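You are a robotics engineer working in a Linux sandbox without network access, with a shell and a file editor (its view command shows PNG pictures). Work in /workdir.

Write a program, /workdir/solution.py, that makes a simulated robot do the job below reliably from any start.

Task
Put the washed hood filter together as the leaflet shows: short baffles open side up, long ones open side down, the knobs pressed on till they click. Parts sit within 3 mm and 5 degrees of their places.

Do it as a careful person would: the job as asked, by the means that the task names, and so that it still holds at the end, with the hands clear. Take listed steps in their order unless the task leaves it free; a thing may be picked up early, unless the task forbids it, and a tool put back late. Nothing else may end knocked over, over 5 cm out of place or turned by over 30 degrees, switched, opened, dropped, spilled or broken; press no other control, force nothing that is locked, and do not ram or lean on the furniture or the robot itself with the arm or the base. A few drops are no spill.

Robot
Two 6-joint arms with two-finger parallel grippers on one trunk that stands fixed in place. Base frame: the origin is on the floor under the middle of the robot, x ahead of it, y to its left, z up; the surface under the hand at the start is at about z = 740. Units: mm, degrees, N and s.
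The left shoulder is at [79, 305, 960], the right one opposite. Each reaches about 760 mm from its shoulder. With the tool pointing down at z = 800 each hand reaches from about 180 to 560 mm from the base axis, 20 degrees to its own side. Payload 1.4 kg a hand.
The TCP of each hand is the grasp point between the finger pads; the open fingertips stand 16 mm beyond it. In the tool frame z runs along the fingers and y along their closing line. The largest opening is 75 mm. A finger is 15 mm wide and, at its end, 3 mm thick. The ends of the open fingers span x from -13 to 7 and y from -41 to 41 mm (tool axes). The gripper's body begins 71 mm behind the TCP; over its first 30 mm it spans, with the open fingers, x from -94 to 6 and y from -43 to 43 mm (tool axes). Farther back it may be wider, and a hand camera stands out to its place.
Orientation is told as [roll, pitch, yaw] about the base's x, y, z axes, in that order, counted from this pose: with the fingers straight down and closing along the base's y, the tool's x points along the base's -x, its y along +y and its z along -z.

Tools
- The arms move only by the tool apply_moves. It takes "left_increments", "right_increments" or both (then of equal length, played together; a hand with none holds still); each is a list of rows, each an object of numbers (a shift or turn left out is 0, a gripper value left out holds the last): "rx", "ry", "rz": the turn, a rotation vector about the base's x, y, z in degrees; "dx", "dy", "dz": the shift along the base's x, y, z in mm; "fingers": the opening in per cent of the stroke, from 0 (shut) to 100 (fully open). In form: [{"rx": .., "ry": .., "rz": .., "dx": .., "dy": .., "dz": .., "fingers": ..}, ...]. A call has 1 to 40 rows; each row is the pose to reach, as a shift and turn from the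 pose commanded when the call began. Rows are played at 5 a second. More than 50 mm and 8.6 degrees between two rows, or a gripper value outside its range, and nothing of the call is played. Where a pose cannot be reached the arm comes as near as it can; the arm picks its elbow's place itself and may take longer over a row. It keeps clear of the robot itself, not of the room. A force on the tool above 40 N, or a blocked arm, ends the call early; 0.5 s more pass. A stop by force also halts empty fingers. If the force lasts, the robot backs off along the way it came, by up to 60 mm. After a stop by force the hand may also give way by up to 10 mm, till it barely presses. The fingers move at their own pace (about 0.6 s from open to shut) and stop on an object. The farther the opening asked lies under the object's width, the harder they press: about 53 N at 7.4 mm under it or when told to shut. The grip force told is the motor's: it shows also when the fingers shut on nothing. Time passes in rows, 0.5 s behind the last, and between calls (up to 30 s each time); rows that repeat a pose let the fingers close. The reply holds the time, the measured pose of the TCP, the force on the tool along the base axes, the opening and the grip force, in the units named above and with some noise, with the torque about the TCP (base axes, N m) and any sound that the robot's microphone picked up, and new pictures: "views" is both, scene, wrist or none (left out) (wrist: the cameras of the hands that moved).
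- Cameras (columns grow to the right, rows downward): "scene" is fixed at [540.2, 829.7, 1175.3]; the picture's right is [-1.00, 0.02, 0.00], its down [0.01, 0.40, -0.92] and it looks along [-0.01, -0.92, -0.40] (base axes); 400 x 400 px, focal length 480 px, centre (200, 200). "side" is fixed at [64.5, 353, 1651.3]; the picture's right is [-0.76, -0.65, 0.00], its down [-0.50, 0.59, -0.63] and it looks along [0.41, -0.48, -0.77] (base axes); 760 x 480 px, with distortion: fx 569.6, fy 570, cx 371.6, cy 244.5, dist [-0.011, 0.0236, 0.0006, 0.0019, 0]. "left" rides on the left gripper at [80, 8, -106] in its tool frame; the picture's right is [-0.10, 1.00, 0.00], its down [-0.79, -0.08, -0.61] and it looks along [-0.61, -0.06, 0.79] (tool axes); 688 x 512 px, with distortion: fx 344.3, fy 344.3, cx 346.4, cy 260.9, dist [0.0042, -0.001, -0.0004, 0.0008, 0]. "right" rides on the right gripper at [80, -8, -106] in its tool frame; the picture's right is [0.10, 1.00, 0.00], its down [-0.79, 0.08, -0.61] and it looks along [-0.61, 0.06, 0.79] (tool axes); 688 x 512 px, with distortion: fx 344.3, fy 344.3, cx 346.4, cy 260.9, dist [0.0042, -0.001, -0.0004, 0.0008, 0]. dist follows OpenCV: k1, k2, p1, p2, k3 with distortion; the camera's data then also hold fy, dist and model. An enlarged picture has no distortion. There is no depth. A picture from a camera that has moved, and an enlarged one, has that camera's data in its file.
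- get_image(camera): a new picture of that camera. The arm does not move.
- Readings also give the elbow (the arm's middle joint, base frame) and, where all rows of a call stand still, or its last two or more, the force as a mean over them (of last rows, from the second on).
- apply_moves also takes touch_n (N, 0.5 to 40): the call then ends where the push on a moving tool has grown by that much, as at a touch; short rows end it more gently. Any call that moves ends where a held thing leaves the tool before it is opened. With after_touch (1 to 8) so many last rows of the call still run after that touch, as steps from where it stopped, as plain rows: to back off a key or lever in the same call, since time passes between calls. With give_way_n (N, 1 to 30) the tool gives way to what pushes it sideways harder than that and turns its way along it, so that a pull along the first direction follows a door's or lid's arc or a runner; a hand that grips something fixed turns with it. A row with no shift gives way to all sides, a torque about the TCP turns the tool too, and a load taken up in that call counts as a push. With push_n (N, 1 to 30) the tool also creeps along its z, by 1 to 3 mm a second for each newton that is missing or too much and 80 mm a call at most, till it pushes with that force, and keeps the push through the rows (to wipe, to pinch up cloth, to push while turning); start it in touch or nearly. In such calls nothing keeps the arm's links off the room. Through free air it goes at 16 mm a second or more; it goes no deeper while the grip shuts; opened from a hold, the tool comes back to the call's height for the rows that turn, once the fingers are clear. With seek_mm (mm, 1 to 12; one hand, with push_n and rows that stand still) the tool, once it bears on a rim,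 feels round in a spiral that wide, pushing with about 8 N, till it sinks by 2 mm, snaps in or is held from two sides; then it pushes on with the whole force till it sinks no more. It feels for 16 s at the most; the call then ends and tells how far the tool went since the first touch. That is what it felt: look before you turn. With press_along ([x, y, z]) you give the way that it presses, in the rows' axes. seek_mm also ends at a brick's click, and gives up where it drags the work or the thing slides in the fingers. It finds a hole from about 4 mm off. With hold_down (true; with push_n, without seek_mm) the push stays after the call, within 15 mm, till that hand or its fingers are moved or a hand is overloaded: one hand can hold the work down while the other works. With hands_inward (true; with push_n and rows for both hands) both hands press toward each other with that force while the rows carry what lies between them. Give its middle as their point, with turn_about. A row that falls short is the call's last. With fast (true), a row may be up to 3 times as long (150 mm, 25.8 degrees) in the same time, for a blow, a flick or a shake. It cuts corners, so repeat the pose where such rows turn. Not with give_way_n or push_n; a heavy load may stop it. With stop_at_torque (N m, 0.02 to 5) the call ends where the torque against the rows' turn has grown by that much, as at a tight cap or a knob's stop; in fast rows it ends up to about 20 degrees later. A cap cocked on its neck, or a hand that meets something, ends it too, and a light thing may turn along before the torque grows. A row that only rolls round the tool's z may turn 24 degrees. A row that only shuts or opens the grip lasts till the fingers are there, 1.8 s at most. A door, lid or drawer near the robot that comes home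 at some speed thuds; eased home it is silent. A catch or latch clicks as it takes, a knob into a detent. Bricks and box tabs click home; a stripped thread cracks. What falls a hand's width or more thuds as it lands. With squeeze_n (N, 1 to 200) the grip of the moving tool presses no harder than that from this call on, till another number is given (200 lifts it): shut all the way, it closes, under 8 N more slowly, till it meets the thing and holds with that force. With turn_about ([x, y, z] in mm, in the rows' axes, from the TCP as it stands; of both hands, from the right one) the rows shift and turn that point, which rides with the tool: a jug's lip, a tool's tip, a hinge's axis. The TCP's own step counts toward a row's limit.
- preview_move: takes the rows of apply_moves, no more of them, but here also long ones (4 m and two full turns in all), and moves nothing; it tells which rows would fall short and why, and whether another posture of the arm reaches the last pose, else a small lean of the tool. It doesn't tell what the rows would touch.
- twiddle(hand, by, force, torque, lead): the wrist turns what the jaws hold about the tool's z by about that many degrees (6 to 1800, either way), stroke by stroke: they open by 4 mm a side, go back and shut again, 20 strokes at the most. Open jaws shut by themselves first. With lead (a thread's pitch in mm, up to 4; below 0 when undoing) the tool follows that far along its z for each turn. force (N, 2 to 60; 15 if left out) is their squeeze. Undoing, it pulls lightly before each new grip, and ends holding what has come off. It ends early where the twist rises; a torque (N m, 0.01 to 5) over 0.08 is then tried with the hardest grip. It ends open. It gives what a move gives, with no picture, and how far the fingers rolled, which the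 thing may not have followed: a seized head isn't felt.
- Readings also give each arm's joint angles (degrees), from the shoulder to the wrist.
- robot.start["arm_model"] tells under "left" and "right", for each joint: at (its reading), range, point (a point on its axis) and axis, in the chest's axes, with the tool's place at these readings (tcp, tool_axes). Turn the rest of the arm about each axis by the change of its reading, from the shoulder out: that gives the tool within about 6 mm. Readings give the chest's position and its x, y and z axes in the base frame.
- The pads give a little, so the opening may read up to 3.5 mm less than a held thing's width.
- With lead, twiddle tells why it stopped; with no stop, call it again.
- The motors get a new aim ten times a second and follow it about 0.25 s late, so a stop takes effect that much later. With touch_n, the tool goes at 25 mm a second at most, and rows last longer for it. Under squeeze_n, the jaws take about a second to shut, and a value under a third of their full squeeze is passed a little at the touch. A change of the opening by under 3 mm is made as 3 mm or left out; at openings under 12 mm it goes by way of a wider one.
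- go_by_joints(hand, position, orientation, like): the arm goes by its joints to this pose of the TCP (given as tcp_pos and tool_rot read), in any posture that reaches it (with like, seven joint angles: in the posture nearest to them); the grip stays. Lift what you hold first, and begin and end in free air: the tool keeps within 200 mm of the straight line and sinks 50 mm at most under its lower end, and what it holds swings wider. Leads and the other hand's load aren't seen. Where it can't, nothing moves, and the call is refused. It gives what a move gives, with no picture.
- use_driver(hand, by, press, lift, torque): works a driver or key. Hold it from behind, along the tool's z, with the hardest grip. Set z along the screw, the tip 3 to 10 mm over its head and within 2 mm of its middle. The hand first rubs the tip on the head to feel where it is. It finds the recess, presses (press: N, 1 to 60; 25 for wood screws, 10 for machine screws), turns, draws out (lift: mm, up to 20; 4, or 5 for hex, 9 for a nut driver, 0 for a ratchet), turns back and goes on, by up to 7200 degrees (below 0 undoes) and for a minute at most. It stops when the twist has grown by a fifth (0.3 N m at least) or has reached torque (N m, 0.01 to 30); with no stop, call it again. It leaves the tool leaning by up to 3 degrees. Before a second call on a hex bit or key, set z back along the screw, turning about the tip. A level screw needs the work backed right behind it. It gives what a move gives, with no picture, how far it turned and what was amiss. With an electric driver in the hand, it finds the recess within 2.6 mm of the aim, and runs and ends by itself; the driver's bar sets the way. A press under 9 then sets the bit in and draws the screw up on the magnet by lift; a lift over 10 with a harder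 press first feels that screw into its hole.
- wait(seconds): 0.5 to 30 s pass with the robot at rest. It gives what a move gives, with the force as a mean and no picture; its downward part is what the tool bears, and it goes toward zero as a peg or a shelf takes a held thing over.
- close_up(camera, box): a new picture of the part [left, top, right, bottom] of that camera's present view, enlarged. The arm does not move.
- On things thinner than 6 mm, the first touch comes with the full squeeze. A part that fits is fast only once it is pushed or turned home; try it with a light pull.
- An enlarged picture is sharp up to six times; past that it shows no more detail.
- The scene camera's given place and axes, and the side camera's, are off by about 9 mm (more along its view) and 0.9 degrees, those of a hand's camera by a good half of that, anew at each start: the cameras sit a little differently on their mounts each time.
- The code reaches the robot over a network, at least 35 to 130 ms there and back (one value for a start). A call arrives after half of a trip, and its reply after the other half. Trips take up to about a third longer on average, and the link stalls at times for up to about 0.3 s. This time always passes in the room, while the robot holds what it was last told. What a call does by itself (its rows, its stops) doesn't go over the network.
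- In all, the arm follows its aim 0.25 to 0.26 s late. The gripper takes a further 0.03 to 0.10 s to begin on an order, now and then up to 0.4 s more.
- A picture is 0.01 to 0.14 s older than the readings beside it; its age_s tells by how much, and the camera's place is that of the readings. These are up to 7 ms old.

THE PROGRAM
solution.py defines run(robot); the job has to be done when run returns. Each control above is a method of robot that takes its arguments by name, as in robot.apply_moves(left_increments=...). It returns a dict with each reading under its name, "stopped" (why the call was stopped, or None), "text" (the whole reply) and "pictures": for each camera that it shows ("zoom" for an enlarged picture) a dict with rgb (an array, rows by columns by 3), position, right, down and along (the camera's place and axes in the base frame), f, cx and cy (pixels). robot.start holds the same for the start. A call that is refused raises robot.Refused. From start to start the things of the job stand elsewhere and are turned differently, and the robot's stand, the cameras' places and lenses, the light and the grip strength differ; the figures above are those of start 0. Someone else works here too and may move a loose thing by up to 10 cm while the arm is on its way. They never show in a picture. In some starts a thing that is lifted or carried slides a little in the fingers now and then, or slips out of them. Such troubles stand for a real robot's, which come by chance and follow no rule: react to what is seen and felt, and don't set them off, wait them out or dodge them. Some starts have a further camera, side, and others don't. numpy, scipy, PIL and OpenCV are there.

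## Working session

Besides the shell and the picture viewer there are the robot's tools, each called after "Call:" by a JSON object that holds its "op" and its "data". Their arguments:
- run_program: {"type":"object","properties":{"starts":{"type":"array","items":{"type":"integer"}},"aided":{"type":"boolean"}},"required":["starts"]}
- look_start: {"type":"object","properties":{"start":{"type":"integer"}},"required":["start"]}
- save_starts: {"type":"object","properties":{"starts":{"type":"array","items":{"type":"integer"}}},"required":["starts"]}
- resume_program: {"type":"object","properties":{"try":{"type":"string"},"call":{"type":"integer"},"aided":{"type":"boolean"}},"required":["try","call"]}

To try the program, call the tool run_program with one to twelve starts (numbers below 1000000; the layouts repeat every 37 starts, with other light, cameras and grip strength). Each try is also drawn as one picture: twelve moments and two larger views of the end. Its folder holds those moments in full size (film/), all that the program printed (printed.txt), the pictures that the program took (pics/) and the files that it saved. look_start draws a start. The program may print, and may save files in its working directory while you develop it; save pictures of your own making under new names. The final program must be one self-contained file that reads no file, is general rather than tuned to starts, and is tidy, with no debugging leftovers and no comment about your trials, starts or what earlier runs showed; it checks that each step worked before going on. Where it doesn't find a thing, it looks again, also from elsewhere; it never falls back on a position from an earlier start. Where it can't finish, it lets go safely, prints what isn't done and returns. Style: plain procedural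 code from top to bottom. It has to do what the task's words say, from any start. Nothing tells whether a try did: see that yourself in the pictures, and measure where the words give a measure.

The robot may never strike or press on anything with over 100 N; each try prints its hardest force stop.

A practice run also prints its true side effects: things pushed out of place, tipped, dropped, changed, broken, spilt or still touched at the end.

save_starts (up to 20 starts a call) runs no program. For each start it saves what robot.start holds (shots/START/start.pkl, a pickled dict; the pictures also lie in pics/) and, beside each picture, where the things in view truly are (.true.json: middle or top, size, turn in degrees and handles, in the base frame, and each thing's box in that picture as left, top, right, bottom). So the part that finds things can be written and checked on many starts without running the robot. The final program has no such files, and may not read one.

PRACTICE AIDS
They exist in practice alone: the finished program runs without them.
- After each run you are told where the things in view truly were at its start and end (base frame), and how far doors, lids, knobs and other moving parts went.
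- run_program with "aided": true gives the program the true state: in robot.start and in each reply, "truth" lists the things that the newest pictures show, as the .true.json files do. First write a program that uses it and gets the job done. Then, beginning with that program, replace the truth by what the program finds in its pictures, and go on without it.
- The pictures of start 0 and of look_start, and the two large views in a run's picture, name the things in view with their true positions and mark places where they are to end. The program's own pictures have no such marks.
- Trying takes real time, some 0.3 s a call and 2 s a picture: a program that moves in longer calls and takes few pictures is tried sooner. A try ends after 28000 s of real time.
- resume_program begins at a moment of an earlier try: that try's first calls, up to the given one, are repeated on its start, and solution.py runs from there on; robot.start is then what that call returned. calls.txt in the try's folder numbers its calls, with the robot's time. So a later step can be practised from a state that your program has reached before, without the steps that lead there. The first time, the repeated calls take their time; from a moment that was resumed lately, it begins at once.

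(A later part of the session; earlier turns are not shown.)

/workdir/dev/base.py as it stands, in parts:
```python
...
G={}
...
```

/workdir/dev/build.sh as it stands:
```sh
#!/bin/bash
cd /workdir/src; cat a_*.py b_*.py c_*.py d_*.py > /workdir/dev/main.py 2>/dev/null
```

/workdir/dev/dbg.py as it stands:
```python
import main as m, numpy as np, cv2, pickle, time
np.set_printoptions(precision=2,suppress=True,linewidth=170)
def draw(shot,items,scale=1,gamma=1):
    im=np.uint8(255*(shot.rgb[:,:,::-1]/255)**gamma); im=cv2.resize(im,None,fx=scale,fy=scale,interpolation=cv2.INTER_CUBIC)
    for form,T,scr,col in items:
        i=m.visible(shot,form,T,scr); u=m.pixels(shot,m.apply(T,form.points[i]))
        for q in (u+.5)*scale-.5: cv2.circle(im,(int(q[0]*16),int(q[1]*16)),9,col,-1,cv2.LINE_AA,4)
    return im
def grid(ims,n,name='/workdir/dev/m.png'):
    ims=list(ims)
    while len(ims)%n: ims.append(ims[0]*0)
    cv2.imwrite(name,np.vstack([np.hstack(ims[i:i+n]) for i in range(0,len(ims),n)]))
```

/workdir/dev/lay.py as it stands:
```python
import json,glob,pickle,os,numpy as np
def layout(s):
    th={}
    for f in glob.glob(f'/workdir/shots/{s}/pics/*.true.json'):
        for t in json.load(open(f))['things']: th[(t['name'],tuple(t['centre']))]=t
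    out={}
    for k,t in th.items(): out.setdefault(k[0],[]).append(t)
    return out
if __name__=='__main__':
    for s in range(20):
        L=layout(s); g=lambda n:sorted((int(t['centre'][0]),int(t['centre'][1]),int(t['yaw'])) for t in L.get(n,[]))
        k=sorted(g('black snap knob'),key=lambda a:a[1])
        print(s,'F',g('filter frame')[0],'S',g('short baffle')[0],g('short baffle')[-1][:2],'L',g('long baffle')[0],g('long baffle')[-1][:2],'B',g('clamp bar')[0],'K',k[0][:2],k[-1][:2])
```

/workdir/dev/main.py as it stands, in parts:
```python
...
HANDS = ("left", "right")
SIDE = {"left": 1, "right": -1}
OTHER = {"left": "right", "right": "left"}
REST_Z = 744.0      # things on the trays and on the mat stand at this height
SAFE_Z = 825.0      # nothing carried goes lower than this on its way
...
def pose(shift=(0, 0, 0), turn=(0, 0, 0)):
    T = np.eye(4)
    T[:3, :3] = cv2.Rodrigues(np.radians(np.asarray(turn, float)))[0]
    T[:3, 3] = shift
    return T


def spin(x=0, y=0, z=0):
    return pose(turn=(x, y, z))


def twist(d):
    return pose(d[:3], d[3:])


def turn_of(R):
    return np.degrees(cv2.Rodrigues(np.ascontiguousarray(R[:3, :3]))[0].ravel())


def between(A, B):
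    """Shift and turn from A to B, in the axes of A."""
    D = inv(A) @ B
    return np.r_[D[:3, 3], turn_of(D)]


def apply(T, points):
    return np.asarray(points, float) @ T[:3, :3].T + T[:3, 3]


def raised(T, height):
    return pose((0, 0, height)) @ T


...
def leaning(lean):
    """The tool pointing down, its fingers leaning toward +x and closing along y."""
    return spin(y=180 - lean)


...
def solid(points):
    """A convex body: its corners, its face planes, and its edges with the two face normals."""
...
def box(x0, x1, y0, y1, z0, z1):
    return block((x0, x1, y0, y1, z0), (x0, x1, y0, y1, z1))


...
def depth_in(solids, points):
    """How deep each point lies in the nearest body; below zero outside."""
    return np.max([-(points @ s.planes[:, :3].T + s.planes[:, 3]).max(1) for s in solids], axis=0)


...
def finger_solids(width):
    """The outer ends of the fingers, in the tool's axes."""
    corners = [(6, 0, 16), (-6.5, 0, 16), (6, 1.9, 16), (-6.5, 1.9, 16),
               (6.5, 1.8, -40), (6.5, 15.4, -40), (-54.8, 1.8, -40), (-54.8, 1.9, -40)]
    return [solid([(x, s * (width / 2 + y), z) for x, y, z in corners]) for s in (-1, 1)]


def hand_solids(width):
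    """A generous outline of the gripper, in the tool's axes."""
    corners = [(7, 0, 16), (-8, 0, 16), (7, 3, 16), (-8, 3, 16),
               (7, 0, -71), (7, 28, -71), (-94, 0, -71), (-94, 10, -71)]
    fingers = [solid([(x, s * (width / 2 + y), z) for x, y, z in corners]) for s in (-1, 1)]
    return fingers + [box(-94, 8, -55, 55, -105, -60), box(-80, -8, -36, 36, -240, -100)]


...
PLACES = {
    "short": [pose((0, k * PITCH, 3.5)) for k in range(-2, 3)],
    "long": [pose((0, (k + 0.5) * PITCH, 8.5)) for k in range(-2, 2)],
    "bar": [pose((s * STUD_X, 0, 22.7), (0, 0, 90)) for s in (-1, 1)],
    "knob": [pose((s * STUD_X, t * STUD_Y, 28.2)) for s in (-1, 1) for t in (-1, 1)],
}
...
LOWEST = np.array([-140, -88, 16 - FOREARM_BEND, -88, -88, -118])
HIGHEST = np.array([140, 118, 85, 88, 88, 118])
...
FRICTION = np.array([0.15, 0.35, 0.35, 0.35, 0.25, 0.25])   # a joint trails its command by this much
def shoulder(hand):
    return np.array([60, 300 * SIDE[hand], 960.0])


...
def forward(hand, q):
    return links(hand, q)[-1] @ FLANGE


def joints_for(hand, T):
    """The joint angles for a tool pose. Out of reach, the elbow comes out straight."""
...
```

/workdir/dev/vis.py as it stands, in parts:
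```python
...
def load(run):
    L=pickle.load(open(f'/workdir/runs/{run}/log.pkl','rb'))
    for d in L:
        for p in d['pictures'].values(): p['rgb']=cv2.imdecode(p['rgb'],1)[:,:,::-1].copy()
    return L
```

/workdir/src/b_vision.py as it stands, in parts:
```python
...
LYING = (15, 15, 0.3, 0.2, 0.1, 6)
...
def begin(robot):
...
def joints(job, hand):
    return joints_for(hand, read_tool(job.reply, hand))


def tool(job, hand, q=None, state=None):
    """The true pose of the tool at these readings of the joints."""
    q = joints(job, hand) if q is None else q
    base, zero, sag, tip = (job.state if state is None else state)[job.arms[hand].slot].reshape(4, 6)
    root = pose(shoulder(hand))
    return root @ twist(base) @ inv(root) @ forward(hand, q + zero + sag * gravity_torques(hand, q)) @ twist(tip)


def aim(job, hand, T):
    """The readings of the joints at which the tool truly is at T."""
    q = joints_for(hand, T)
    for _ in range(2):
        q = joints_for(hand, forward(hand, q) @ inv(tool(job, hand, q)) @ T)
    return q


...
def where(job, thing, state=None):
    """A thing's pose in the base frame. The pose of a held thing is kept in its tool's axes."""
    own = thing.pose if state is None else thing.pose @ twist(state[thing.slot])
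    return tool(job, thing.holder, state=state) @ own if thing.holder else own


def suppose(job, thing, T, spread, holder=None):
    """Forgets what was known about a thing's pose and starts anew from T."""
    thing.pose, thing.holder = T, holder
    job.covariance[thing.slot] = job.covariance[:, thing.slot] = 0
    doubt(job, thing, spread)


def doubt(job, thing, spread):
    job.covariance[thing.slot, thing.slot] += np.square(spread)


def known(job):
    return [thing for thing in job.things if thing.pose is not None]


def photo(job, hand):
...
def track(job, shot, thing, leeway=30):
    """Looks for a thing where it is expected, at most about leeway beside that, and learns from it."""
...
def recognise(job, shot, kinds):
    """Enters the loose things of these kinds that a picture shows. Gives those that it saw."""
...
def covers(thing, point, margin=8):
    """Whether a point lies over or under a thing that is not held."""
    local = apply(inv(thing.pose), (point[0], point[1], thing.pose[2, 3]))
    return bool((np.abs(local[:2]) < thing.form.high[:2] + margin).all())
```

```bash
cd /workdir/src; sed -i 's/^SURE = .*/SURE = {"frame": 0.45, "short": 0.82, "long": 0.82, "bar": 0.8, "knob": 0.78}/' b_vision.py
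cat > c_motion.py <<'E'


# ---------------------------------------------------------------- moving

BODY = hand_solids(75)[2:] + [solid(apply(pose((86, 0, -114), (0, -37, 0)), box(-14, 14, -22, 22, -14, 14).points))]
BODY_POINTS = np.vstack([s.points for s in BODY])
TIP_POINTS = np.array([(x, y, 16) for x in (-6.5, 6.5) for y in (-20, 20)])


def row_for(start, T, opening):
    names = ("dx", "dy", "dz", "rx", "ry", "rz")
    row = dict(zip(names, map(float, np.r_[T[:3, 3] - start[:3, 3], turn_of(T @ inv(start))])))
    return row if opening is None else dict(row, fingers=opening / 0.75)


def send(job, hand, rows, **options):
    job.reply = job.robot.apply_moves(**{hand + "_increments": rows}, **options)
    return job.reply["stopped"] is None


def move(job, hand, poses, opening=None, **options):
    """Goes through these true poses, leading each joint by its friction. False if it was stopped."""
    path = [joints(job, hand)]
    for T in poses:
        q = np.clip(aim(job, hand, T), LOWEST, HIGHEST)
        way = [forward(hand, p) for p in np.linspace(path[-1], q, 5)]
        steps = np.array([between(A, B) for A, B in zip(way, way[1:])])
        count = 4 * max(norm(steps[:, :3], axis=1).max() / 32, norm(steps[:, 3:], axis=1).max() / 5.8)
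        path += list(np.linspace(path[-1], q, int(count) + 2)[1:])
    arm = job.arms[hand]
    for first in range(1, len(path), 40):
        start, slack, rows = forward(hand, path[first - 1]), arm.slack, []
        for before, q in zip(path[first - 1:], path[first:first + 40]):
            arm.slack = np.clip(arm.slack + 4 * (q - before), -FRICTION, FRICTION)
            rows.append(row_for(start, forward(hand, q + arm.slack - slack), opening))
        if not send(job, hand, rows, **options):
            return False
    return True


def straight(A, B, step=10):
    d = between(A, B)
    count = int(norm(d[:3]) / step) + 1
    return [A @ twist(d * (i + 1) / count) for i in range(count)]


def settle(job, hand, T, tolerance, tries=4):
    """Moves straight to T and corrects until the readings agree. False if it was stopped."""
    for _ in range(tries):
        if norm(between(tool(job, hand), T) * (1, 1, 1, 1.5, 1.5, 1.5)) < tolerance:
            break
        if not move(job, hand, straight(tool(job, hand), T)):
            return False
    return True


def set_fingers(job, hand, opening, **options):
    return send(job, hand, [{"fingers": opening / 0.75}] * 2, **options)


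def held_by(job, hand):
    return next((thing for thing in known(job) if thing.holder == hand), None)


def at_safe_height(job, hand, T):
    thing, points = held_by(job, hand), [BODY_POINTS, TIP_POINTS]
    if thing:
        points.append(apply(thing.pose, thing.form.points))
    return raised(T, max(0, SAFE_Z - apply(T, np.vstack(points))[:, 2].min()))


def travel(job, hand, T, opening=None):
    """Goes up, over everything on the table, and down to T."""
    start = tool(job, hand)
    over = [at_safe_height(job, hand, P) for P in (start, T)]
    way = [at_safe_height(job, hand, tool(job, hand, q)) for q in np.linspace(*(aim(job, hand, P) for P in over), 5)]
    return move(job, hand, straight(start, over[0], 25) + way[1:] + straight(over[1], T, 20), opening)


def park(job, hand):
    T = pose((300, 380 * SIDE[hand], 930)) @ leaning(10)
    if norm(between(tool(job, hand), T)) > 90:
        travel(job, hand, T)


# ---------------------------------------------------------------- choosing poses

def strain(job, hand, T):
    """How near a pose takes an arm to the ends of its joints; infinite beyond them."""
    q = joints_for(hand, T)
    if (np.minimum(q - LOWEST, HIGHEST - q) < (-6, -6, -17, -6, -6, -6)).any():
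        return np.inf
    q = aim(job, hand, T)
    margin = np.minimum(q - LOWEST, HIGHEST - q)
    return np.sum((12 / margin) ** 2) if margin.min() > 2.5 else np.inf


def obstacles(job, but):
    return np.vstack([apply(where(job, thing), thing.form.points[::3]) for thing in known(job) if thing is not but])


def crowding(T, points, fingers):
    """A price for how close the gripper at T comes to the table and to these points."""
    local = apply(inv(T), points)
    room = min(apply(T, BODY_POINTS)[:, 2].min() - REST_Z - 6, -depth_in(BODY, local).max())
    return (np.inf if room < 3 else (6 / room) ** 2) + 3 * np.clip(depth_in(fingers, local).max() + 1, 0, 5)


def view_pose(job, hand, point, distance, swing=0):
    """A pose from which the hand's camera sees the point clear of the fingers."""
    x, y, _ = point - shoulder(hand)
    options = []
    for lean in range(-20, 45, 5):
        T = spin(z=np.degrees(np.arctan2(y, x)) + swing) @ leaning(lean)
        T[:3, 3] = point - apply(T @ job.arms[hand].mount, distance * np.array([0, -0.29, 0.96]))
        T = at_safe_height(job, hand, T)
        options.append((min(strain(job, hand, T), 99 - lean) + (lean + 20) / 30, T))
    return min(options, key=lambda option: option[0])[1]


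OPENING = {"short": 50, "long": 50, "bar": 28, "knob": 42}    # on the way to a part
WIDTH = {"short": 34, "long": 34, "bar": 6, "knob": 22}       # of what is gripped


def tip_depth(lean):
    """How far the fingers' lowest corner lies under the TCP."""
    return 16 * np.cos(np.radians(lean)) + 6.5 * np.abs(np.sin(np.radians(lean)))


def grasps(kind):
    """The ways to hold a part, as (price, pose of the tool in the part's axes)."""
    if kind == "knob":
        return [(0.03 * abs(lean - 20), pose((0, 0, 14)) @ leaning(lean) @ pose((0, 0, -7)))
                for lean in (10, 20, 30, 38, 44, 49, 54)]
    if kind == "bar":
        return [((abs(roll) / 50) ** 2 + abs(lean - 10) / 25 + abs(x) / 15,
                 pose((x, 0, 33.5), (roll, 0, 0)) @ leaning(lean) @ pose((0, 0, -7)))
                for roll in (-60, -52, -42, -28, 0, 28, 42, 52, 60) for lean in (-20, -5, 10, 25) for x in (-20, 0, 20)]
    return [(abs(lean - 15) / 30 + abs(offset - 25) / 30,
             pose((-offset - 11 * np.sin(np.radians(lean)), 0, 3.5 + tip_depth(lean))) @ leaning(lean))
            for lean in (0, 10, 20, 28, 35, 40) for offset in (0, 25, 40, 50)]


def likenesses(kind):
    """The turns that leave a part looking the same."""
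    return [spin(z=angle) for angle in range(0, 360, 15 if kind == "knob" else 180)]


def reaches(job, hand, thing, T, opening):
    """For each grasp: the price of holding the part at T, and the best way round for it."""
    points, fingers, result = obstacles(job, thing), finger_solids(opening), []
    for _, grasp in grasps(thing.kind):
        best = (np.inf, T)
        for turned in (T @ S for S in likenesses(thing.kind)):
            price = strain(job, hand, turned @ grasp)
            if price < best[0]:
                price = max(price, strain(job, hand, raised(turned @ grasp, 45))) + crowding(turned @ grasp, points, fingers)
                best = min(best, (price, turned), key=lambda option: option[0])
        result.append(best)
    return result


def carry_plan(hand, thing, start, picks, drops):
    prices = [grasp[0] + pick[0] + drop[0] for grasp, pick, drop in zip(grasps(thing.kind), picks, drops)]
    i = int(np.argmin(prices))
    return Record(price=prices[i], hand=hand, grasp=inv(start) @ picks[i][1] @ grasps(thing.kind)[i][1],
                  goal=drops[i][1] @ inv(picks[i][1]) @ start, final=True)


def rests(job, thing, place):
    """Free spots where one hand can leave a part for the other."""
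    if thing.kind in ("short", "long"):
        spots = [job.frame.pose @ P for P in PLACES[thing.kind] if P is not place and abs(P[1, 3]) < 90]
        others = [other for other in known(job) if other.kind == thing.kind and other is not thing]
    else:
        spots = [T @ pose((x, 0, 0)) for T in job.vacated for x in (-60, 0, 60)] if thing.kind == "knob" else []
        others = [other for other in known(job) if other is not thing and other.kind != "frame"]
    return [T for T in spots if not any(covers(other, T[:3, 3]) for other in others)]


def route(job, thing, start, place):
    """The first leg of the cheapest way from start to the place, priced as a whole."""
    narrow = WIDTH[thing.kind] + 6
    goal = job.frame.pose @ place
    picks = {hand: reaches(job, hand, thing, start, OPENING[thing.kind] - 4) for hand in HANDS}
    drops = {hand: reaches(job, hand, thing, raised(goal, drop_height(thing, place) * 1.5), narrow) for hand in HANDS}
    plans = [carry_plan(hand, thing, start, picks[hand], drops[hand]) for hand in HANDS]
    for plan in plans:
        plan.goal = raised(plan.goal, -drop_height(thing, place) * 1.5)
    if min(plan.price for plan in plans) > 5:
        for rest in rests(job, thing, place):
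            stops = {hand: reaches(job, hand, thing, rest, narrow) for hand in HANDS}
            for hand in HANDS:
                plan = carry_plan(hand, thing, start, picks[hand], stops[hand])
                plan.price += 2 + carry_plan(OTHER[hand], thing, rest, stops[OTHER[hand]], drops[OTHER[hand]]).price
                plan.final = False
                plans.append(plan)
    return min(plans, key=lambda plan: plan.price)


def drop_height(thing, place):
    """Beside the frame's end rails there is no room for a finger: those baffles are let go higher."""
    return 8 if thing.kind == "short" and abs(place[1, 3]) > 90 else 0
E
cat > d_job.py <<'E'


# ---------------------------------------------------------------- looking round

def look_at(job, hand, point, distance, kinds, swing=0):
    park(job, OTHER[hand])
    travel(job, hand, view_pose(job, hand, np.array([point[0], point[1], REST_Z + 10]), distance, swing), 75)
    shot = photo(job, hand)
    if job.frame.pose is not None and "frame" not in kinds:
        track(job, shot, job.frame)
    return recognise(job, shot, kinds)


def survey(job):
    """Finds the frame, learns both arms' errors from it, and finds the parts."""
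    for hand in HANDS:
        for point in ((560, 40), (540, 140), (540, -60), (450, 40), (640, 40)):
            if look_at(job, hand, point if job.frame.pose is None else job.frame.pose[:2, 3], 330, ["frame"]):
                break
        else:
            return False
        x, y = job.frame.pose[:2, 3]
        look_at(job, hand, (x, y), 230, ["frame"], 25 * SIDE[hand])
        look_at(job, hand, (x - 190, y), 300, list(PLACES), 15 * SIDE[hand])
        for ahead in (410, 580):
            look_at(job, hand, (ahead, y + 340 * SIDE[hand]), 320, list(PLACES))
    return True


def search(job, thing, near):
    """Looks for a part that is not where it was expected, from near to far."""
    thing.pose = thing.holder = thing.place = None
    points = [(x, y) for x in (330, 460, 590) for y in range(-480, 560, 170)]
    for point in [near[:2]] + sorted(points, key=lambda p: norm(p - near[:2])):
        look_at(job, "left" if point[1] > 0 else "right", point, 300, [thing.kind])
        if thing.pose is not None:
            return True
    return False


def sense(job, hand, *things):
    shot = photo(job, hand)
    return [track(job, shot, thing) for thing in things]


# ---------------------------------------------------------------- handling parts

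def sight(job, hand, thing):
    """Finds a lying part again from close by."""
    shot = photo(job, hand)
    track(job, shot, job.frame)
    return track(job, shot, thing)


def pick(job, hand, thing, grasp):
    park(job, OTHER[hand])
    travel(job, hand, raised(thing.pose @ grasp, 50), OPENING[thing.kind])
    for height in (16, 0):
        doubt(job, thing, (2, 2, 0, 0, 0, 0.5))
        if not sight(job, hand, thing):
            search(job, thing, thing.pose[:3, 3])
            return False
        settle(job, hand, raised(thing.pose @ grasp, height), 1.5, 3)
    set_fingers(job, hand, 0)
    if abs(job.reply[hand + "_width"] + 1.5 - WIDTH[thing.kind]) > 4:
        let_go(job, hand, thing)
        return False
    if thing.kind == "bar":
        job.vacated.append(thing.pose)
    slip = between(grasp, inv(thing.pose) @ tool(job, hand)) * (1, 0, 1, 0, 1, 0)
    suppose(job, thing, inv(grasp @ twist(slip)), (1.5, 1, 1.5, 1.5, 1.5, 1.2 if thing.kind != "knob" else 0.1), hand)
    return True


def let_go(job, hand, thing):
    """Opens the fingers a little and draws them up clear of the part."""
    if thing.holder:
        suppose(job, thing, where(job, thing), (1.5, 1.5, 2, 2, 1, 1))
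    set_fingers(job, hand, WIDTH[thing.kind] + (14 if thing.kind in ("bar", "knob") else 8))
    move(job, hand, straight(tool(job, hand), raised(tool(job, hand), 45)))


def holds(job, hand, thing):
    return abs(job.reply[hand + "_width"] + 1.5 - WIDTH[thing.kind]) < 4


def line_up(job, hand, thing, goal, height, observer):
    """Brings the held part this high over its goal, which is given in the frame's axes."""
    def target(above):
        return raised(job.frame.pose @ goal, above) @ inv(thing.pose)

    travel(job, hand, target(height + 20))
    if observer:
        end = min(apply(job.frame.pose @ goal, [(x, 0, 15) for x in (-110, 110)]), key=lambda p: -p[1] * SIDE[observer])
        travel(job, observer, view_pose(job, observer, end, 250), 75)
    for attempt in range(5):
        if not holds(job, hand, thing):
            return False
        seen = [all(sense(job, eye, job.frame, thing)) for eye in (hand, observer) if eye]
        if not any(seen):
            doubt(job, thing, (6, 1, 3, 2, 6, 1))
            continue
        off = between(raised(job.frame.pose @ goal, height), where(job, thing))
        if norm(off[:2]) < 1.2 and abs(off[2]) < 3 and abs(off[5]) < 0.5:
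            return True
        settle(job, hand, target(height), 0.9)
    return any(seen)


def lower(job, hand, thing, T):
    """Lowers the held part to T. Gives how far above T it stayed."""
    goal = T @ inv(thing.pose)
    move(job, hand, straight(tool(job, hand), goal, 5))
    for _ in range(2):
        if tool(job, hand)[2, 3] - goal[2, 3] > 1.2:
            move(job, hand, straight(tool(job, hand), goal, 5))
    return tool(job, hand)[2, 3] - goal[2, 3]


def press(job, hand):
    """Presses straight down. True if the knob clicked."""
    send(job, hand, [{"dz": 0.0}] * 15, push_n=26, press_along=[0, 0, -1])
    return "click" in job.reply["text"]


def put(job, hand, thing, goal, final):
    """Sets the held part down at goal. True if it then lies there."""
    goal = inv(job.frame.pose) @ goal
    inside = covers(job.frame, (job.frame.pose @ goal)[:3, 3])
    height = ({"bar": 42, "knob": 42}.get(thing.kind, 25) - goal[2, 3]) if inside else 12
    if not line_up(job, hand, thing, goal, height, OTHER[hand] if thing.kind == "bar" else None):
        if not holds(job, hand, thing):
            search(job, thing, where(job, thing)[:3, 3])
            return False
    lower(job, hand, thing, raised(job.frame.pose @ goal, drop_height(thing, goal)))
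    clicked = thing.kind == "knob" and final and press(job, hand)
    let_go(job, hand, thing)
    suppose(job, thing, job.frame.pose @ goal, (2, 2, 2, 2, 1.5, 1 if thing.kind != "knob" else 0.1))
    doubt(job, job.frame, (0.5, 0.5, 0, 0, 0, 0.2))
    if not sight(job, hand, thing):
        search(job, thing, thing.pose[:3, 3])
        return False
    off = between(job.frame.pose @ goal, thing.pose)
    return (np.abs(off) < (2.5, 2.5, 2.5, 4, 2.5, 3)).all() and (clicked or thing.kind != "knob" or not final)


def drag_plan(job, thing, place):
    """The cheapest way to draw a far baffle nearer with the tips of the open fingers."""
    start = min((thing.pose @ spin(z=90) @ S for S in likenesses(thing.kind)), key=lambda T: -T[0, 0])
    points, fingers, hooks = obstacles(job, thing), finger_solids(72), []
    for hand in HANDS:
        for lean in (20, 30, 36, 42, 46):
            slope = np.tan(np.radians(lean))
            wall = -15.5 if thing.kind == "short" else 17
            corner = pose((wall + 6 + 8 * slope, 0, 5)) @ leaning(lean) @ pose((-6.5, 0, -16))
            T = start @ corner
            hooks.append((strain(job, hand, T) + crowding(T, points, fingers) + lean / 40, hand, inv(thing.pose) @ T))
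    price, hand, hook = min(hooks, key=lambda option: option[0])
    pulls = [-distance * start[:3, 0] for distance in (40, 70, 100, 130, 170, 210)]
    prices = [route(job, thing, pose(pull) @ thing.pose, place).price + norm(pull) / 60 for pull in pulls]
    return Record(price=min(price, 50) + min(prices) + 2, hand=hand, hook=hook, pull=pulls[int(np.argmin(prices))])


def drag(job, thing, plan):
    hand = plan.hand
    park(job, OTHER[hand])
    travel(job, hand, raised(thing.pose @ plan.hook, 50), 72)
    for height in (18, 0):
        doubt(job, thing, (2, 2, 0, 0, 0, 0.5))
        if not sight(job, hand, thing):
            return search(job, thing, thing.pose[:3, 3])
        settle(job, hand, raised(thing.pose @ plan.hook, height), 1.5, 3)
    start = thing.pose @ plan.hook
    for part in np.linspace(0, 1 + 6 / norm(plan.pull), 2 + int(norm(plan.pull) / 45))[1:]:
        move(job, hand, straight(tool(job, hand), pose(part * plan.pull) @ start, 12))
    move(job, hand, straight(tool(job, hand), raised(pose(-4 * plan.pull / norm(plan.pull)) @ tool(job, hand), 50)))
    moved = pose(plan.pull) @ thing.pose
    suppose(job, thing, moved, LYING)
    return search(job, thing, moved[:3, 3])


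def fill(job, kind, place):
    """Brings a part of this kind to the place. True once it is seen to sit there."""
    for _ in range(8):
        loose = [thing for thing in job.things if thing.kind == kind and thing.place is None]
        thing = min(loose, key=lambda t: 1e4 if t.pose is None else t.pose[0, 3] - 1e3 * covers(job.frame, t.pose[:3, 3]))
        if thing.pose is None and not search(job, thing, job.frame.pose[:3, 3]):
            return False
        plan = route(job, thing, thing.pose, place)
        if plan.price > 8 and kind in ("short", "long") and not covers(job.frame, thing.pose[:3, 3]):
            pull = drag_plan(job, thing, place)
            if pull.price < plan.price:
                drag(job, thing, pull)
                continue
        if plan.price == np.inf:
            return False
        goal = inv(job.frame.pose) @ plan.goal
        grasp = raised(plan.grasp, 0.45 * drop_height(thing, goal))
        if pick(job, plan.hand, thing, grasp) and put(job, plan.hand, thing, job.frame.pose @ goal, plan.final) and plan.final:
            thing.place = place
            return True
    return False


def run(robot):
    job = begin(robot)
    job.vacated = []
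    if not survey(job):
        print("Not done: the filter frame was not found.")
        return
    for kind, places in PLACES.items():
        supply = np.mean([t.pose[:3, 3] for t in known(job) if t.kind == kind] or [np.zeros(3)], axis=0)
        for place in sorted(places, key=lambda P: -norm((job.frame.pose @ P)[:3, 3] - supply)):
            if not fill(job, kind, place):
                print("Not done:", kind, place[:3, 3])
                return
    for hand in HANDS:
        park(job, hand)
E
cd ../dev; ./build.sh; cat > wrap.py <<'E'
"""dev wrapper: logs calls, tracks and plans"""
import sys, pickle, time, traceback, numpy as np, cv2
np.set_printoptions(precision=1,suppress=True,linewidth=200)
class Proxy:
    def __init__(s,robot,log):
        s.r=robot; s.start=robot.start; s.Refused=robot.Refused; s.log=log; s.n=0; s.keep('start',{},robot.start)
    def keep(s,name,kw,r):
        d=dict(r); d['pictures']={c:{**p,'rgb':cv2.imencode('.png',p['rgb'],[cv2.IMWRITE_PNG_COMPRESSION,1])[1]} for c,p in (r.get('pictures') or {}).items() if c in('left','right','zoom')}
        s.log['calls'].append((name,kw,d))
    def __getattr__(s,name):
        def f(**kw):
            r=getattr(s.r,name)(**kw); s.n+=1; s.keep(name,kw,r)
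            if r.get('stopped'): s.log['say'](f"   STOP {r['stopped']}")
            for l in r.get('text','').splitlines():
                if 'sound' in l.lower() or 'click' in l.lower() or 'thud' in l.lower(): s.log['say']('   HEARD '+l[:150])
            return r
        return f
def instrument(m,log,robot):
    say=log['say']; G={}
    def wrap(name,before=None,after=None):
        f=getattr(m,name,None)
        if f is None: return
        def g(*a,**k):
            if before: before(*a,**k)
            r=f(*a,**k)
            if after: after(r,*a,**k)
            return r
        setattr(m,name,g)
    nm=lambda job,t:f"{t.kind}{[i for i,x in enumerate(job.things) if x is t][0]}"
    wrap('begin',after=lambda r,*a:log.__setitem__('job',r))
    wrap('fit',after=lambda r,shot,form,T,prior,screens=():G.update(fit=(r,T,prior,screens)))
    def tr(r,job,shot,thing,*a,**k):
        f,T,prior,scr=G['fit']; d=m.between(T,f.pose)
        log['tracks'].append(dict(call=robot.n,kind=thing.kind,name=nm(job,thing),T0=T,T=f.pose,score=f.score,ok=r,prior=prior,cov=f.covariance,held=thing.holder,hand=shot.hand,scr=[(s,p,g) for s,p,g in scr],world=m.where(job,thing),frame=job.frame.pose))
        if f.score>0 or thing is not job.frame: say(f"     #{len(log['tracks'])-1} {shot.hand[0]} {nm(job,thing)}{'*' if thing.holder else ''} {'ok' if r else 'NO'} {f.score:.2f} {d}")
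    wrap('track',after=tr)
    def st(r,job,hand,T,*a,**k): say(f"    settle n={robot.n-G['n']} {m.between(T,m.tool(job,hand))[:3]@T[:3,:3].T}")
    wrap('settle',lambda *a,**k:G.update(n=robot.n),st)
    def gdesc(g): return f"g={g[:3,3]} z={g[:3,2]*10}"
    wrap('pick',lambda job,hand,t,g,*a:say(f" pick {hand} {nm(job,t)} at {t.pose[:3,3]} {gdesc(g)}"),lambda r,job,hand,*a:say(f"  picked {r} w={job.reply[hand+'_width']}"))
    def pa(r,job,hand,t,goal,*a):
        say(f"  put {r} "+(str((m.inv(job.frame.pose)@m.where(job,t))[:3,3]) if t.pose is not None else 'lost'))
    wrap('put',lambda job,hand,t,goal,*a:say(f" put {hand} {nm(job,t)} to {(m.inv(job.frame.pose)@goal)[:3,3]} {a}"),pa)
    def lu(r,job,hand,t,goal,h,*a): say(f"   lined {r} "+str(m.between(m.raised(job.frame.pose@goal,h),m.where(job,t)))+" sd "+str(np.sqrt(np.diag(job.covariance)[t.slot])))
    wrap('line_up',after=lu)
    wrap('lower',after=lambda r,job,hand,t,T,*a:say(f"   lowered {m.between(T,m.where(job,t))} F={job.reply[hand+'_wrist_force']}"))
    wrap('press',after=lambda r,job,hand,*a:say(f"   pressed {r} "+str((m.inv(job.frame.pose)@m.where(job,m.held_by(job,hand)))[:3,3] if m.held_by(job,hand) else '')+f" F={job.reply[hand+'_wrist_force']}"))
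    wrap('drag',lambda job,t,p:say(f" drag {p.hand} {nm(job,t)} at {t.pose[:3,3]} by {p.pull} price {p.price:.1f}"))
    wrap('search',lambda job,t,near,*a:say(f" SEARCH {nm(job,t)} near {near}"),lambda r,job,t,*a:say(f"  found {r} {t.pose[:3,3] if r else ''}"))
    wrap('fill',lambda job,k,P,*a:say(f"FILL {k} {P[:3,3]} t={job.reply['t']:.0f}"),lambda r,*a:log['res'].append(bool(r)))
    wrap('survey',after=lambda r,job:say(f"SURVEY {r} "+' '.join(f"{t.kind[0]}{t.pose[:2,3].round()}" for t in m.known(job))))
def go(m,robot,entry=None):
    log=dict(calls=[],tracks=[],res=[]); out=open('trace.txt','w',buffering=1); t0=time.time()
    px=None
    log['say']=lambda s:print(f"{px.n if px else 0:4d} {s}",file=out)
    px=Proxy(robot,log); instrument(m,log,px)
    try: (entry or m.run)(px)
    except Exception: log['say'](traceback.format_exc()); print(traceback.format_exc()[-600:])
    finally:
        print('res',''.join('+' if r else '-' for r in log['res']),'calls',px.n,'real',round(time.time()-t0)); log.pop('say'); job=log.pop('job',None)
        if job is not None: job.robot=None; job.reply=None; log['job']=job
        pickle.dump(log,open('log.pkl','wb'))
E
cat > mk.sh <<'E'
#!/bin/bash
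# dev solution.py = main + wrapper
/workdir/dev/build.sh
{ cat /workdir/dev/main.py; cat <<'X'

_run = run
class _Mod:
    def __getattr__(s, k):
        try: return globals()[k]
        except KeyError: raise AttributeError(k)
    def __setattr__(s, k, v): globals()[k] = v
def run(robot):
    import sys; sys.path.insert(0, '/workdir/dev'); import wrap
    wrap.go(_Mod(), robot, _run)
X
cat /workdir/dev/extra.py 2>/dev/null; } > /workdir/solution.py
E
chmod +x mk.sh; cat > extra.py <<'E'
for _k in ('long','bar','knob'): pass
_fill=fill
def fill(job,kind,place):
    if kind!='short' or sum(t.place is not None for t in job.things)>=2: return False
    return _fill(job,kind,place)
E
./mk.sh; cat > t3.py <<'E'
# planner dry run on true layouts
from dbg import *
import lay,sys
N={'frame':'filter frame','short':'short baffle','long':'long baffle','bar':'clamp bar','knob':'black snap knob'}
class R:
    def __init__(s,st): s.start=st
def setup(i):
    st=pickle.load(open(f'../shots/{i}/start.pkl','rb')); job=m.begin(R(st)); L=lay.layout(i); job.vacated=[]
    for kind in N:
        for th,t in zip([t for t in job.things if t.kind==kind],L[N[kind]]):
            th.pose=m.pose((*t['centre'][:2],744),(0,0,t['yaw']+(0 if kind=='bar' else 90)))
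    return job
if __name__=='__main__':
  for i in map(int,sys.argv[1:]):
    job=setup(i); o=''; t0=time.time()
    for kind,places in m.PLACES.items():
        supply=np.mean([t.pose[:3,3] for t in m.known(job) if t.kind==kind],axis=0); o+=' | '
        for place in sorted(places,key=lambda P:-m.norm((job.frame.pose@P)[:3,3]-supply)):
            th=min([t for t in job.things if t.kind==kind and t.place is None],key=lambda t:t.pose[0,3]); o+=' '
            if kind=='bar': job.vacated.append(th.pose)
            for k in range(4):
                p=m.route(job,th,th.pose,place)
                if p.price>8 and kind in('short','long') and not m.covers(job.frame,th.pose[:3,3]):
                    d=m.drag_plan(job,th,place)
                    if d.price<p.price: th.pose=m.pose(d.pull)@th.pose; o+=f'd{m.norm(d.pull):.0f}'; continue
                o+=f'{p.hand[0].upper()}{p.price:.0f}'
                if p.price==np.inf or p.final: break
                th.pose=p.goal
            th.pose=job.frame.pose@place; th.place=place
    print(i,o,round(time.time()-t0))
E
python t3.py 0 1 2 3 5 7 9 & python t3.py 11 13 14 15 17 18 19; wait
```

```text
11  |  L5R2 L2 L2 L2 d70L1 |  R6L2 R5 d70R2 d100R3 |  L2 L1 |  L1 L1 R3 R0 11
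13  |  L5 L2 L1 L1 d40L1 |  R2 R1 R1 d40R1 |  L1 R1 |  R3L1 R1 R1 R0 13
14  |  L3 L2 L3 d70L2 d130L2 |  R7L2 d210L2 d100R7L2 d170R4 |  L2 L1 |  L2 L2 Linf R1 15
15  |  L1 L1 L1 L1 d40L1 |  L2 L4 R2 R7 |  L1 L0 |  L1 L1 R1 R0 7
17  |  L1 L1 L1 L1 d70L1 |  L2 R4L1 R3 d40R2 |  L1 L0 |  L1 L1 L1 R0 9
18  |  L1 L1 L1 L1 d70L1 |  R5L1 R5L1 d40R5L1 d100R2 |  L1 L1 |  R5L2 L2 R1 R0 12
19  |  L3 L2 L2 d70L1 d130L1 |  R3 R2 R4 d100R1 |  L2 L1 |  R3L1 R1 R1 R0 11
0  |  R3 L5R1 L3 L6 d100L1 |  R2 R2 d40R1 d100R1 |  R1 R1 |  R4L2 R1 R1 R0 14
1  |  L8R2 L7R2 d210R2 d100L3 d130L3 |  R3 R2 d70R2 d130R1 |  R2 R1 |  R17L15 R1 R2 R0 19
2  |  L1 L1 L1 L1 d40L1 |  R4L1 R5 R8 d100R2 |  L1 L1 |  R3L1 R2 R1 R0 12
3  |  L2 L1 L1 L1 d70L1 |  R4L1 R3 R2 d70R2 |  L1 L1 |  R3L1 R1 R1 R0 12
5  |  L5R1 L3 L5 d70L2 d170L1 |  R5L2 R3 R5 d100R2 |  L2 L1 |  R4L2 R1 R2 R0 11
7  |  L2 L1 L1 L7 d100L1 |  R5L1 R5L1 R5 d70R2 |  L2 L1 |  L2 L2 R1 R0 8
9  |  L2 L1 d40L2 d130L1 d170L1 |  R4L1 R3 R4 d100R1 |  L1 L1 |  R3L1 R1 R1 R0 12
```

Call:
{"op": "run_program", "data": {"starts": [3,5], "aided": true}}

```text
start 3: the program ran to its end; ended at 356 s after 173 calls; force stops 0; side effects: filter short0 is still touched; picture: runs/007_start3/film.png
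truly, at the start (base frame, mm): filter frame middle [562.0, 50.0, 763.0], turned -90.0 degrees; short baffle middle [363.0, 388.0, 750.0], turned 3.0 degrees; short baffle middle [426.0, 394.0, 750.0], turned 1.0 degrees; short baffle middle [489.0, 391.0, 750.0], turned 3.0 degrees; short baffle middle [552.0, 397.0, 750.0], turned 1.0 degrees; short baffle middle [615.0, 395.0, 750.0], turned 3.0 degrees; long baffle middle [446.0, -302.0, 750.0], turned -14.0 degrees; long baffle middle [508.0, -313.0, 750.0], turned -12.0 degrees; long baffle middle [569.0, -331.0, 750.0], turned -14.0 degrees; long baffle middle [631.0, -342.0, 750.0], turned -12.0 degrees; clamp bar middle [357.0, 83.0, 762.0], turned -90.0 degrees; clamp bar middle [405.0, 83.0, 762.0], turned -90.0 degrees; black snap knob middle [404.0, -206.0, 754.0], turned -103.0 degrees; black snap knob middle [392.0, -259.0, 754.0], turned -103.0 degrees; black snap knob middle [379.0, -311.0, 754.0], turned -103.0 degrees; black snap knob middle [367.0, -364.0, 754.0], turned -103.0 degrees
truly, at the end (base frame, mm): filter frame middle [563.0, 49.0, 763.0], turned -90.0 degrees; short baffle middle [311.0, -379.0, 895.0], turned -85.0 degrees; short baffle middle [563.0, -55.0, 754.0], turned -90.0 degrees; short baffle middle [562.0, -3.0, 754.0], turned -89.0 degrees; short baffle middle [552.0, 397.0, 750.0], turned 1.0 degrees; short baffle middle [615.0, 395.0, 750.0], turned 3.0 degrees; long baffle middle [446.0, -302.0, 750.0], turned -14.0 degrees; long baffle middle [508.0, -313.0, 750.0], turned -12.0 degrees; long baffle middle [569.0, -331.0, 750.0], turned -14.0 degrees; long baffle middle [631.0, -342.0, 750.0], turned -12.0 degrees; clamp bar middle [357.0, 83.0, 762.0], turned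 -90.0 degrees; clamp bar middle [405.0, 83.0, 762.0], turned -90.0 degrees; black snap knob middle [404.0, -206.0, 754.0], turned -103.0 degrees; black snap knob middle [392.0, -259.0, 754.0], turned -103.0 degrees; black snap knob middle [379.0, -311.0, 754.0], turned -103.0 degrees; black snap knob middle [367.0, -364.0, 754.0], turned -103.0 degrees
Not done: short [0.  0.  3.5]
res ++- calls 173 real 654

start 5: the program ran to its end; ended at 518 s after 292 calls; force stops 0; side effects: filter short0 on the floor; picture: runs/007_start5/film.png
truly, at the start (base frame, mm): filter frame middle [598.0, 8.0, 763.0], turned -89.0 degrees; short baffle middle [445.0, 352.0, 750.0], turned 1.0 degrees; short baffle middle [508.0, 357.0, 750.0], turned -1.0 degrees; short baffle middle [571.0, 353.0, 750.0], turned 1.0 degrees; short baffle middle [634.0, 358.0, 750.0], turned -1.0 degrees; short baffle middle [697.0, 354.0, 750.0], turned 1.0 degrees; long baffle middle [446.0, -359.0, 750.0], turned -16.0 degrees; long baffle middle [508.0, -371.0, 750.0], turned -14.0 degrees; long baffle middle [568.0, -391.0, 750.0], turned -16.0 degrees; long baffle middle [630.0, -403.0, 750.0], turned -14.0 degrees; clamp bar middle [364.0, 35.0, 762.0], turned -84.0 degrees; clamp bar middle [412.0, 40.0, 762.0], turned -84.0 degrees; black snap knob middle [407.0, -262.0, 754.0], turned -105.0 degrees; black snap knob middle [393.0, -314.0, 754.0], turned -105.0 degrees; black snap knob middle [379.0, -366.0, 754.0], turned -105.0 degrees; black snap knob middle [365.0, -419.0, 754.0], turned -105.0 degrees
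truly, at the end (base frame, mm): filter frame middle [598.0, 8.0, 763.0], turned -89.0 degrees; short baffle middle [393.0, -638.0, 6.0], turned 12.0 degrees; short baffle middle [598.0, 8.0, 754.0], turned -89.0 degrees; short baffle middle [571.0, 353.0, 750.0], turned 1.0 degrees; short baffle middle [634.0, 358.0, 750.0], turned -1.0 degrees; short baffle middle [697.0, 354.0, 750.0], turned 1.0 degrees; long baffle middle [446.0, -359.0, 750.0], turned -16.0 degrees; long baffle middle [508.0, -371.0, 750.0], turned -14.0 degrees; long baffle middle [568.0, -391.0, 750.0], turned -16.0 degrees; long baffle middle [630.0, -403.0, 750.0], turned -14.0 degrees; clamp bar middle [364.0, 35.0, 762.0], turned -84.0 degrees; clamp bar middle [412.0, 40.0, 762.0], turned -84.0 degrees; black snap knob middle [407.0, -262.0, 754.0], turned -105.0 degrees; black snap knob middle [393.0, -314.0, 754.0], turned -105.0 degrees; black snap knob middle [379.0, -366.0, 754.0], turned -105.0 degrees; black snap knob middle [365.0, -419.0, 754.0], turned -105.0 degrees
Not done: short [   0.  -104.1    3.5]
res - calls 292 real 955
```

```bash
cd /workdir; ls runs; cut -c1-170 runs/007_start3/trace.txt | head -130
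```

```text
002_start0
003_start0
004_start0
004_start17
004_start9
005_start3
006_start15
007_start3
007_start5
   3      #0 l frame0 ok 0.65 [  5.1  -4.2 -11.3   1.2   3.1   1.6]
   5      #1 l frame0 ok 0.69 [1.7 0.5 2.2 0.7 0.  0. ]
   7      #2 l frame0 ok 0.63 [-2.1 -2.5  0.  -0.1  0.3 -0.1]
   7      #3 l bar10 ok 0.76 [ 0.2 -3.   0.4  1.2 -0.1  0.2]
   7      #4 l bar11 ok 0.76 [ 1.7  2.9  0.9  1.1 -0.2  0.3]
   7      #5 l knob12 ok 0.79 [  5.7 -19.9 -14.    0.3  -0.1  -0. ]
   7      #6 l knob13 ok 0.44 [  7.9 -14.7  -5.5   0.    0.    0. ]
   7      #7 l knob14 ok 0.46 [  7.2 -11.1  -5.8   0.1  -0.1   0. ]
   7      #8 l knob15 ok 0.81 [ 0.  -1.4 -4.4 -0.  -0.  -0. ]
   9      #9 l frame0 ok 0.65 [ 1.6  1.1  3.9 -0.4 -0.2  0.1]
   9      #10 l short1 ok 0.73 [ 0.2 -1.8  1.5  0.1  0.3 -0.8]
   9      #11 l short2 ok 0.75 [-0.8 -4.   1.7  0.8 -0.2  1. ]
   9      #12 l short3 ok 0.73 [ 3.7 -5.9  1.4  0.9 -0.1  3.1]
   9      #13 l short4 ok 0.73 [ 4.9 -5.6  1.1  1.4 -0.   1.3]
   9      #14 l short5 ok 0.74 [ 3.4 -7.9  0.4  1.3  0.  -0.7]
  11      #15 l frame0 ok 0.67 [-0.7 -1.5  0.4 -0.2  0.1 -0.1]
  11      #16 l short3 ok 0.74 [ 0.4  1.4 -0.6 -0.1  0.3 -0.1]
  11      #17 l short4 ok 0.76 [ 0.3  0.5  0.5  0.6 -0.1 -0.2]
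  11      #18 l short5 ok 0.75 [ 0.2  0.7  0.3  0.9  0.  -0.1]
  14      #19 r frame0 ok 0.68 [-8.7 -7.5  0.  -0.4 -0.3 -1.8]
  16      #20 r frame0 ok 0.66 [-0.1  1.5  2.1  0.6 -0.3 -0.1]
  18      #21 r frame0 ok 0.64 [-1.1  4.9  2.5  0.4 -0.   0.3]
  18      #22 r short1 ok 0.69 [ 1.2 -0.8  1.1  0.7  0.1  0. ]
  18      #23 r bar10 ok 0.72 [ 0.1 -0.5  1.6  1.1 -0.3 -0.1]
  20      #24 r frame0 ok 0.65 [ 2.3 -4.9 -3.5 -0.2  0.3 -0.1]
  20      #25 r long6 ok 0.79 [ 0.1  1.   3.6 -1.4  0.4  1.3]
  20      #26 r knob12 ok 0.78 [-0.3  2.4 -2.6  0.1  0.1 -0. ]
  20      #27 r long7 ok 0.80 [-0.5  0.9  2.3 -1.3  0.2 -0.6]
  20      #28 r knob14 NO 0.10 [-0.8  0.5 -2.3  0.1 -0.1 -0. ]
  20      #29 r knob14 NO 0.00 [-1.8  1.8 -3.4 -0.  -0.  -0. ]
  20      #30 r knob13 NO 0.15 [-1.2  0.9  5.1 -0.   0.   0. ]
  20      #31 r knob13 ok 0.77 [-2.3  3.3 -2.5  0.   0.2 -0. ]
  22      #32 r frame0 ok 0.64 [-0.1 -1.7 -0.8  0.   0.1  0. ]
  22      #33 r long8 ok 0.81 [ 0.9  0.3  2.1 -1.4  0.1  1.5]
  22      #34 r long9 ok 0.81 [ 0.4  0.6  1.  -1.5  0.1 -0.6]
  22      #35 r long7 ok 0.81 [-0.2 -0.2  1.7 -0.8  0.2 -0. ]
  22 SURVEY True f[569.  53.] s[369. 391.] s[433. 397.] s[495. 395.] s[558. 401.] s[621. 399.] l[ 453. -299.] l[ 515. -310.] l[ 575. -328.] l[ 637. -339.] b[364.  86.] b[
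  22 FILL short [   0.  -104.1    3.5] t=48
  22  pick left short1 at [369.3 391.4 744.1] g=[32.1 -0.  23.5] z=[-6.4  0.  -7.7]
  25      #37 l short1 ok 0.78 [-2.8 -3.2 -0.5  0.2  0.1  0.2]
  27     settle n=2 [ 0.4 -0.2 -0.4]
  28      #39 l short1 ok 0.73 [ 1.6  0.9  0.1 -0.1  0.2  0.1]
  29     settle n=1 [-0.7  0.   0.2]
  30   picked True w=32.6
  30  put left short1 to [   0.  -104.1    3.5] (True,)
  32      #40 l frame0 ok 0.78 [0.5 1.2 1.2 0.3 0.2 0.3]
  32      #41 l short1* ok 0.60 [ 0.9 -0.1  0.4 -1.3  0.2 -0. ]
  36     settle n=4 [-1.3 -1.1  1.1]
  37      #42 l frame0 ok 0.68 [ 0.5 -0.  -0.7 -0.   0.   0.1]
  37      #43 l short1* ok 0.60 [ 0.5 -0.1  0.3 -0.2  0.  -0.1]
  39     settle n=2 [ 0.4 -0.  -0.6]
  40      #44 l frame0 ok 0.67 [ 1.3  1.8  0.3  0.  -0.   0.3]
  40      #45 l short1* ok 0.61 [ 0.5 -0.   0.1 -0.2 -0.1 -0.1]
  40    lined True [ 0.5  0.8 -1.  -0.2 -0.1 -0. ] sd [0.6 0.1 0.2 0.2 0.1 0.1]
  43    lowered [-0.4  1.   9.9  0.3  0.4 -0.1] F=[-5.6, 2.9, 9.7]
  46      #46 l frame0 ok 0.76 [ 0.7  0.6  0.6 -0.   0.   0. ]
  46      #47 l short1 ok 0.72 [-1.7 -1.   1.1 -4.5  0.   0.1]
  46   put False [   1.1 -103.6    4.6]
  46  pick right short1 at [570.1 -50.7 748.1] g=[30.2 -0.  24.3] z=[-4.7  0.  -8.8]
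  49      #48 r frame0 ok 0.72 [-1.   1.1  0.3  0.1  0.2  0.2]
  49      #49 r short1 ok 0.71 [ 4.7  1.7  5.8  0.8 -0.7  0.1]
  51     settle n=2 [-0.2 -0.9 -0.4]
  52      #50 r frame0 NO 0.65 [ 1.9 -1.7 -0.6  0.1 -0.  -0.2]
  52      #51 r short1 ok 0.75 [ 2.7  2.8  2.8 -0.2 -0.  -0.2]
  55     settle n=3 [1.1 1.9 5.7]
  58   picked False w=21.6
  58  pick right short1 at [570.8 -53.1 749.6] g=[30.2 -0.  24.3] z=[-4.7  0.  -8.8]
  60      #52 r frame0 ok 0.65 [ 0.6  0.  -0.5  0.1 -0.1  0. ]
  60      #53 r short1 NO 0.22 [-1.9 -1.   1.5 -0.  -0.1 -0.2]
  60  SEARCH short1 near [570.8 -52.9 749.7]
  62      #54 r frame0 ok 0.57 [ 0.1 -0.2  0.2 -0.  -0.1 -0. ]
  65      #55 l frame0 ok 0.66 [-2.1 -1.8 -0.1 -0.3  0.3 -0.2]
  68      #56 r frame0 ok 0.61 [-0.2  0.7  0.1  0.2  0.1  0.1]
  71      #57 l frame0 ok 0.66 [0.6 0.6 0.3 0.  0.  0. ]
  74      #58 r frame0 ok 0.51 [ 1.3 -0.2 -0.6  0.2  0.1 -0.1]
  77      #59 l frame0 ok 0.65 [-0.8 -0.8 -0.4  0.  -0.1 -0.1]
  79      #60 l frame0 ok 0.64 [0.2 0.6 0.1 0.  0.3 0.1]
  82      #61 r frame0 ok 0.53 [-1.5 -0.  -0.5  0.3 -0.1  0.1]
  84      #62 r frame0 ok 0.67 [-0.6 -1.5  0.6 -0.   0.1 -0. ]
  87      #63 l frame0 ok 0.63 [-0.5 -0.6 -1.  -0.   0.1 -0.1]
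  87      #64 l short4 ok 0.75 [ 0.5 -1.1  2.   0.5  0.1  0. ]
  90      #65 r frame0 ok 0.67 [-0.7  1.1 -0.2  0.2  0.2  0.1]
  93      #66 l frame0 ok 0.61 [-0.4  0.3 -0.8 -0.1  0.1  0. ]
  96      #67 r frame0 ok 0.66 [-0.5  1.2 -1.4 -0.1  0.1  0.2]
  98      #68 l frame0 ok 0.67 [-0.1 -0.1 -0.5  0.1 -0.3 -0. ]
  98      #69 l short4 ok 0.75 [ 0.1 -0.3  0.9  0.6 -0.2 -0.1]
  98      #70 l short5 ok 0.76 [ 0.  -0.   0.8  0.7 -0.1  0.1]
  98      #71 l short3 ok 0.74 [ 0.3 -0.4 -0.1 -0.5  0.4  0.2]
 104      #73 l frame0 ok 0.68 [ 1.  -0.2 -0.3 -0.   0.  -0.1]
 104      #74 l short2 ok 0.73 [ 0.4 -0.4  1.   0.2  0.   0. ]
 104      #75 l short5 ok 0.75 [-0.  -0.3  0.1  1.1  0.  -0.1]
 104      #76 l short3 ok 0.74 [ 0.  -0.4  1.2  0.6 -0.  -0. ]
 104      #77 l short4 ok 0.75 [-0.1 -2.   2.2  0.6 -0.1  0. ]
 110      #79 l frame0 ok 0.65 [-0.5 -1.  -1.  -0.2  0.3 -0.1]
 110      #80 l short3 ok 0.74 [-0.  -1.5  1.3  0.9 -0.1  0.1]
 110      #81 l short4 ok 0.76 [ 0.1 -1.2  0.8  1.2 -0.1  0. ]
 110      #82 l short2 ok 0.75 [ 0.1 -1.4  2.3  0.5 -0.1 -0.1]
 110      #83 l short5 ok 0.75 [-0.1 -0.8  0.2  1.1 -0.1  0.1]
 115      #86 l short5 ok 0.74 [-2.5  1.5  0.5  0.5  0.1  0.4]
 115      #87 l short4 ok 0.73 [-0.1 -0.4 -0.3 -0.5 -0.1 -0.1]
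 117      #89 l short3 ok 0.73 [ 0.2 -0.4  0.3  0.2 -0.1  0. ]
 117      #90 l short4 ok 0.74 [ 0.  -0.1  0.4  0.5  0.1  0. ]
 119      #92 l short2 ok 0.73 [ 0.4 -0.2  0.7  0.3 -0.1  0.1]
 119   found False 
 119   picked False w=23.3
 119  pick left short2 at [432.  397.4 744.2] g=[32.1 -0.  23.5] z=[-6.4  0.  -7.7]
 121      #94 l short2 ok 0.78 [-2.9  0.9 -1.5  0.6 -0.2  0.1]
 124     settle n=3 [1.3 0.9 0.4]
 125      #96 l short2 ok 0.72 [0.5 0.1 0.  0.  0.2 0.3]
 126     settle n=1 [-1.2 -0.2 -0.4]
 127   picked True w=32.6
 127  put left short2 to [  -0.  -104.1    3.5] (True,)
 129      #97 l frame0 ok 0.77 [-1.2 -1.2  1.3  0.2  0.1  0.2]
 129      #98 l short2* ok 0.63 [ 2.8 -0.1  0.8 -1.   0.  -0.1]
 132     settle n=3 [ 0.2  0.6 -0.4]
 133      #99 l frame0 ok 0.68 [ 1.2  1.3 -0.   0.  -0.   0.2]
 133      #100 l short2* ok 0.62 [ 0.9  0.1  0.1  0.  -0.1 -0.1]
 133    lined True [ 1.   0.2 -0.6  0.1 -0.2  0.1] sd [0.7 0.1 0.3 0.3 0.1 0.1]
 136    lowered [-0.6  1.3  9.7 -0.   0.5 -0.1] F=[-4.0, 1.9, 8.8]
 139      #101 l frame0 ok 0.75 [ 0.7  0.4  0.1 -0.   0.   0.2]
 139      #102 l short2 ok 0.74 [-1.9 -0.5  0.4 -4.   0.3  0.2]
 139   put True [   0.9 -104.     4. ]
 139 FILL short [  0.  -52.1   3.5] t=290
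 139  pick left short3 at [494.3 395.2 744.3] g=[31.3 -0.  20.3] z=[-5.7  0.  -8.2]
 141      #104 l short3 ok 0.73 [-2.3 -0.4 -1.7 -0.1  0.   0.2]
 143     settle n=2 [ 0.3  0.4 -1. ]
 144      #106 l short3 ok 0.73 [ 0.9  1.1 -0.5  0.3  0.2 -0.1]
 146     settle n=2 [ 0.1 -0.1  0.4]
 147   picked True w=32.9
 147  put left short3 to [  0.  -52.1   3.5] (True,)
```

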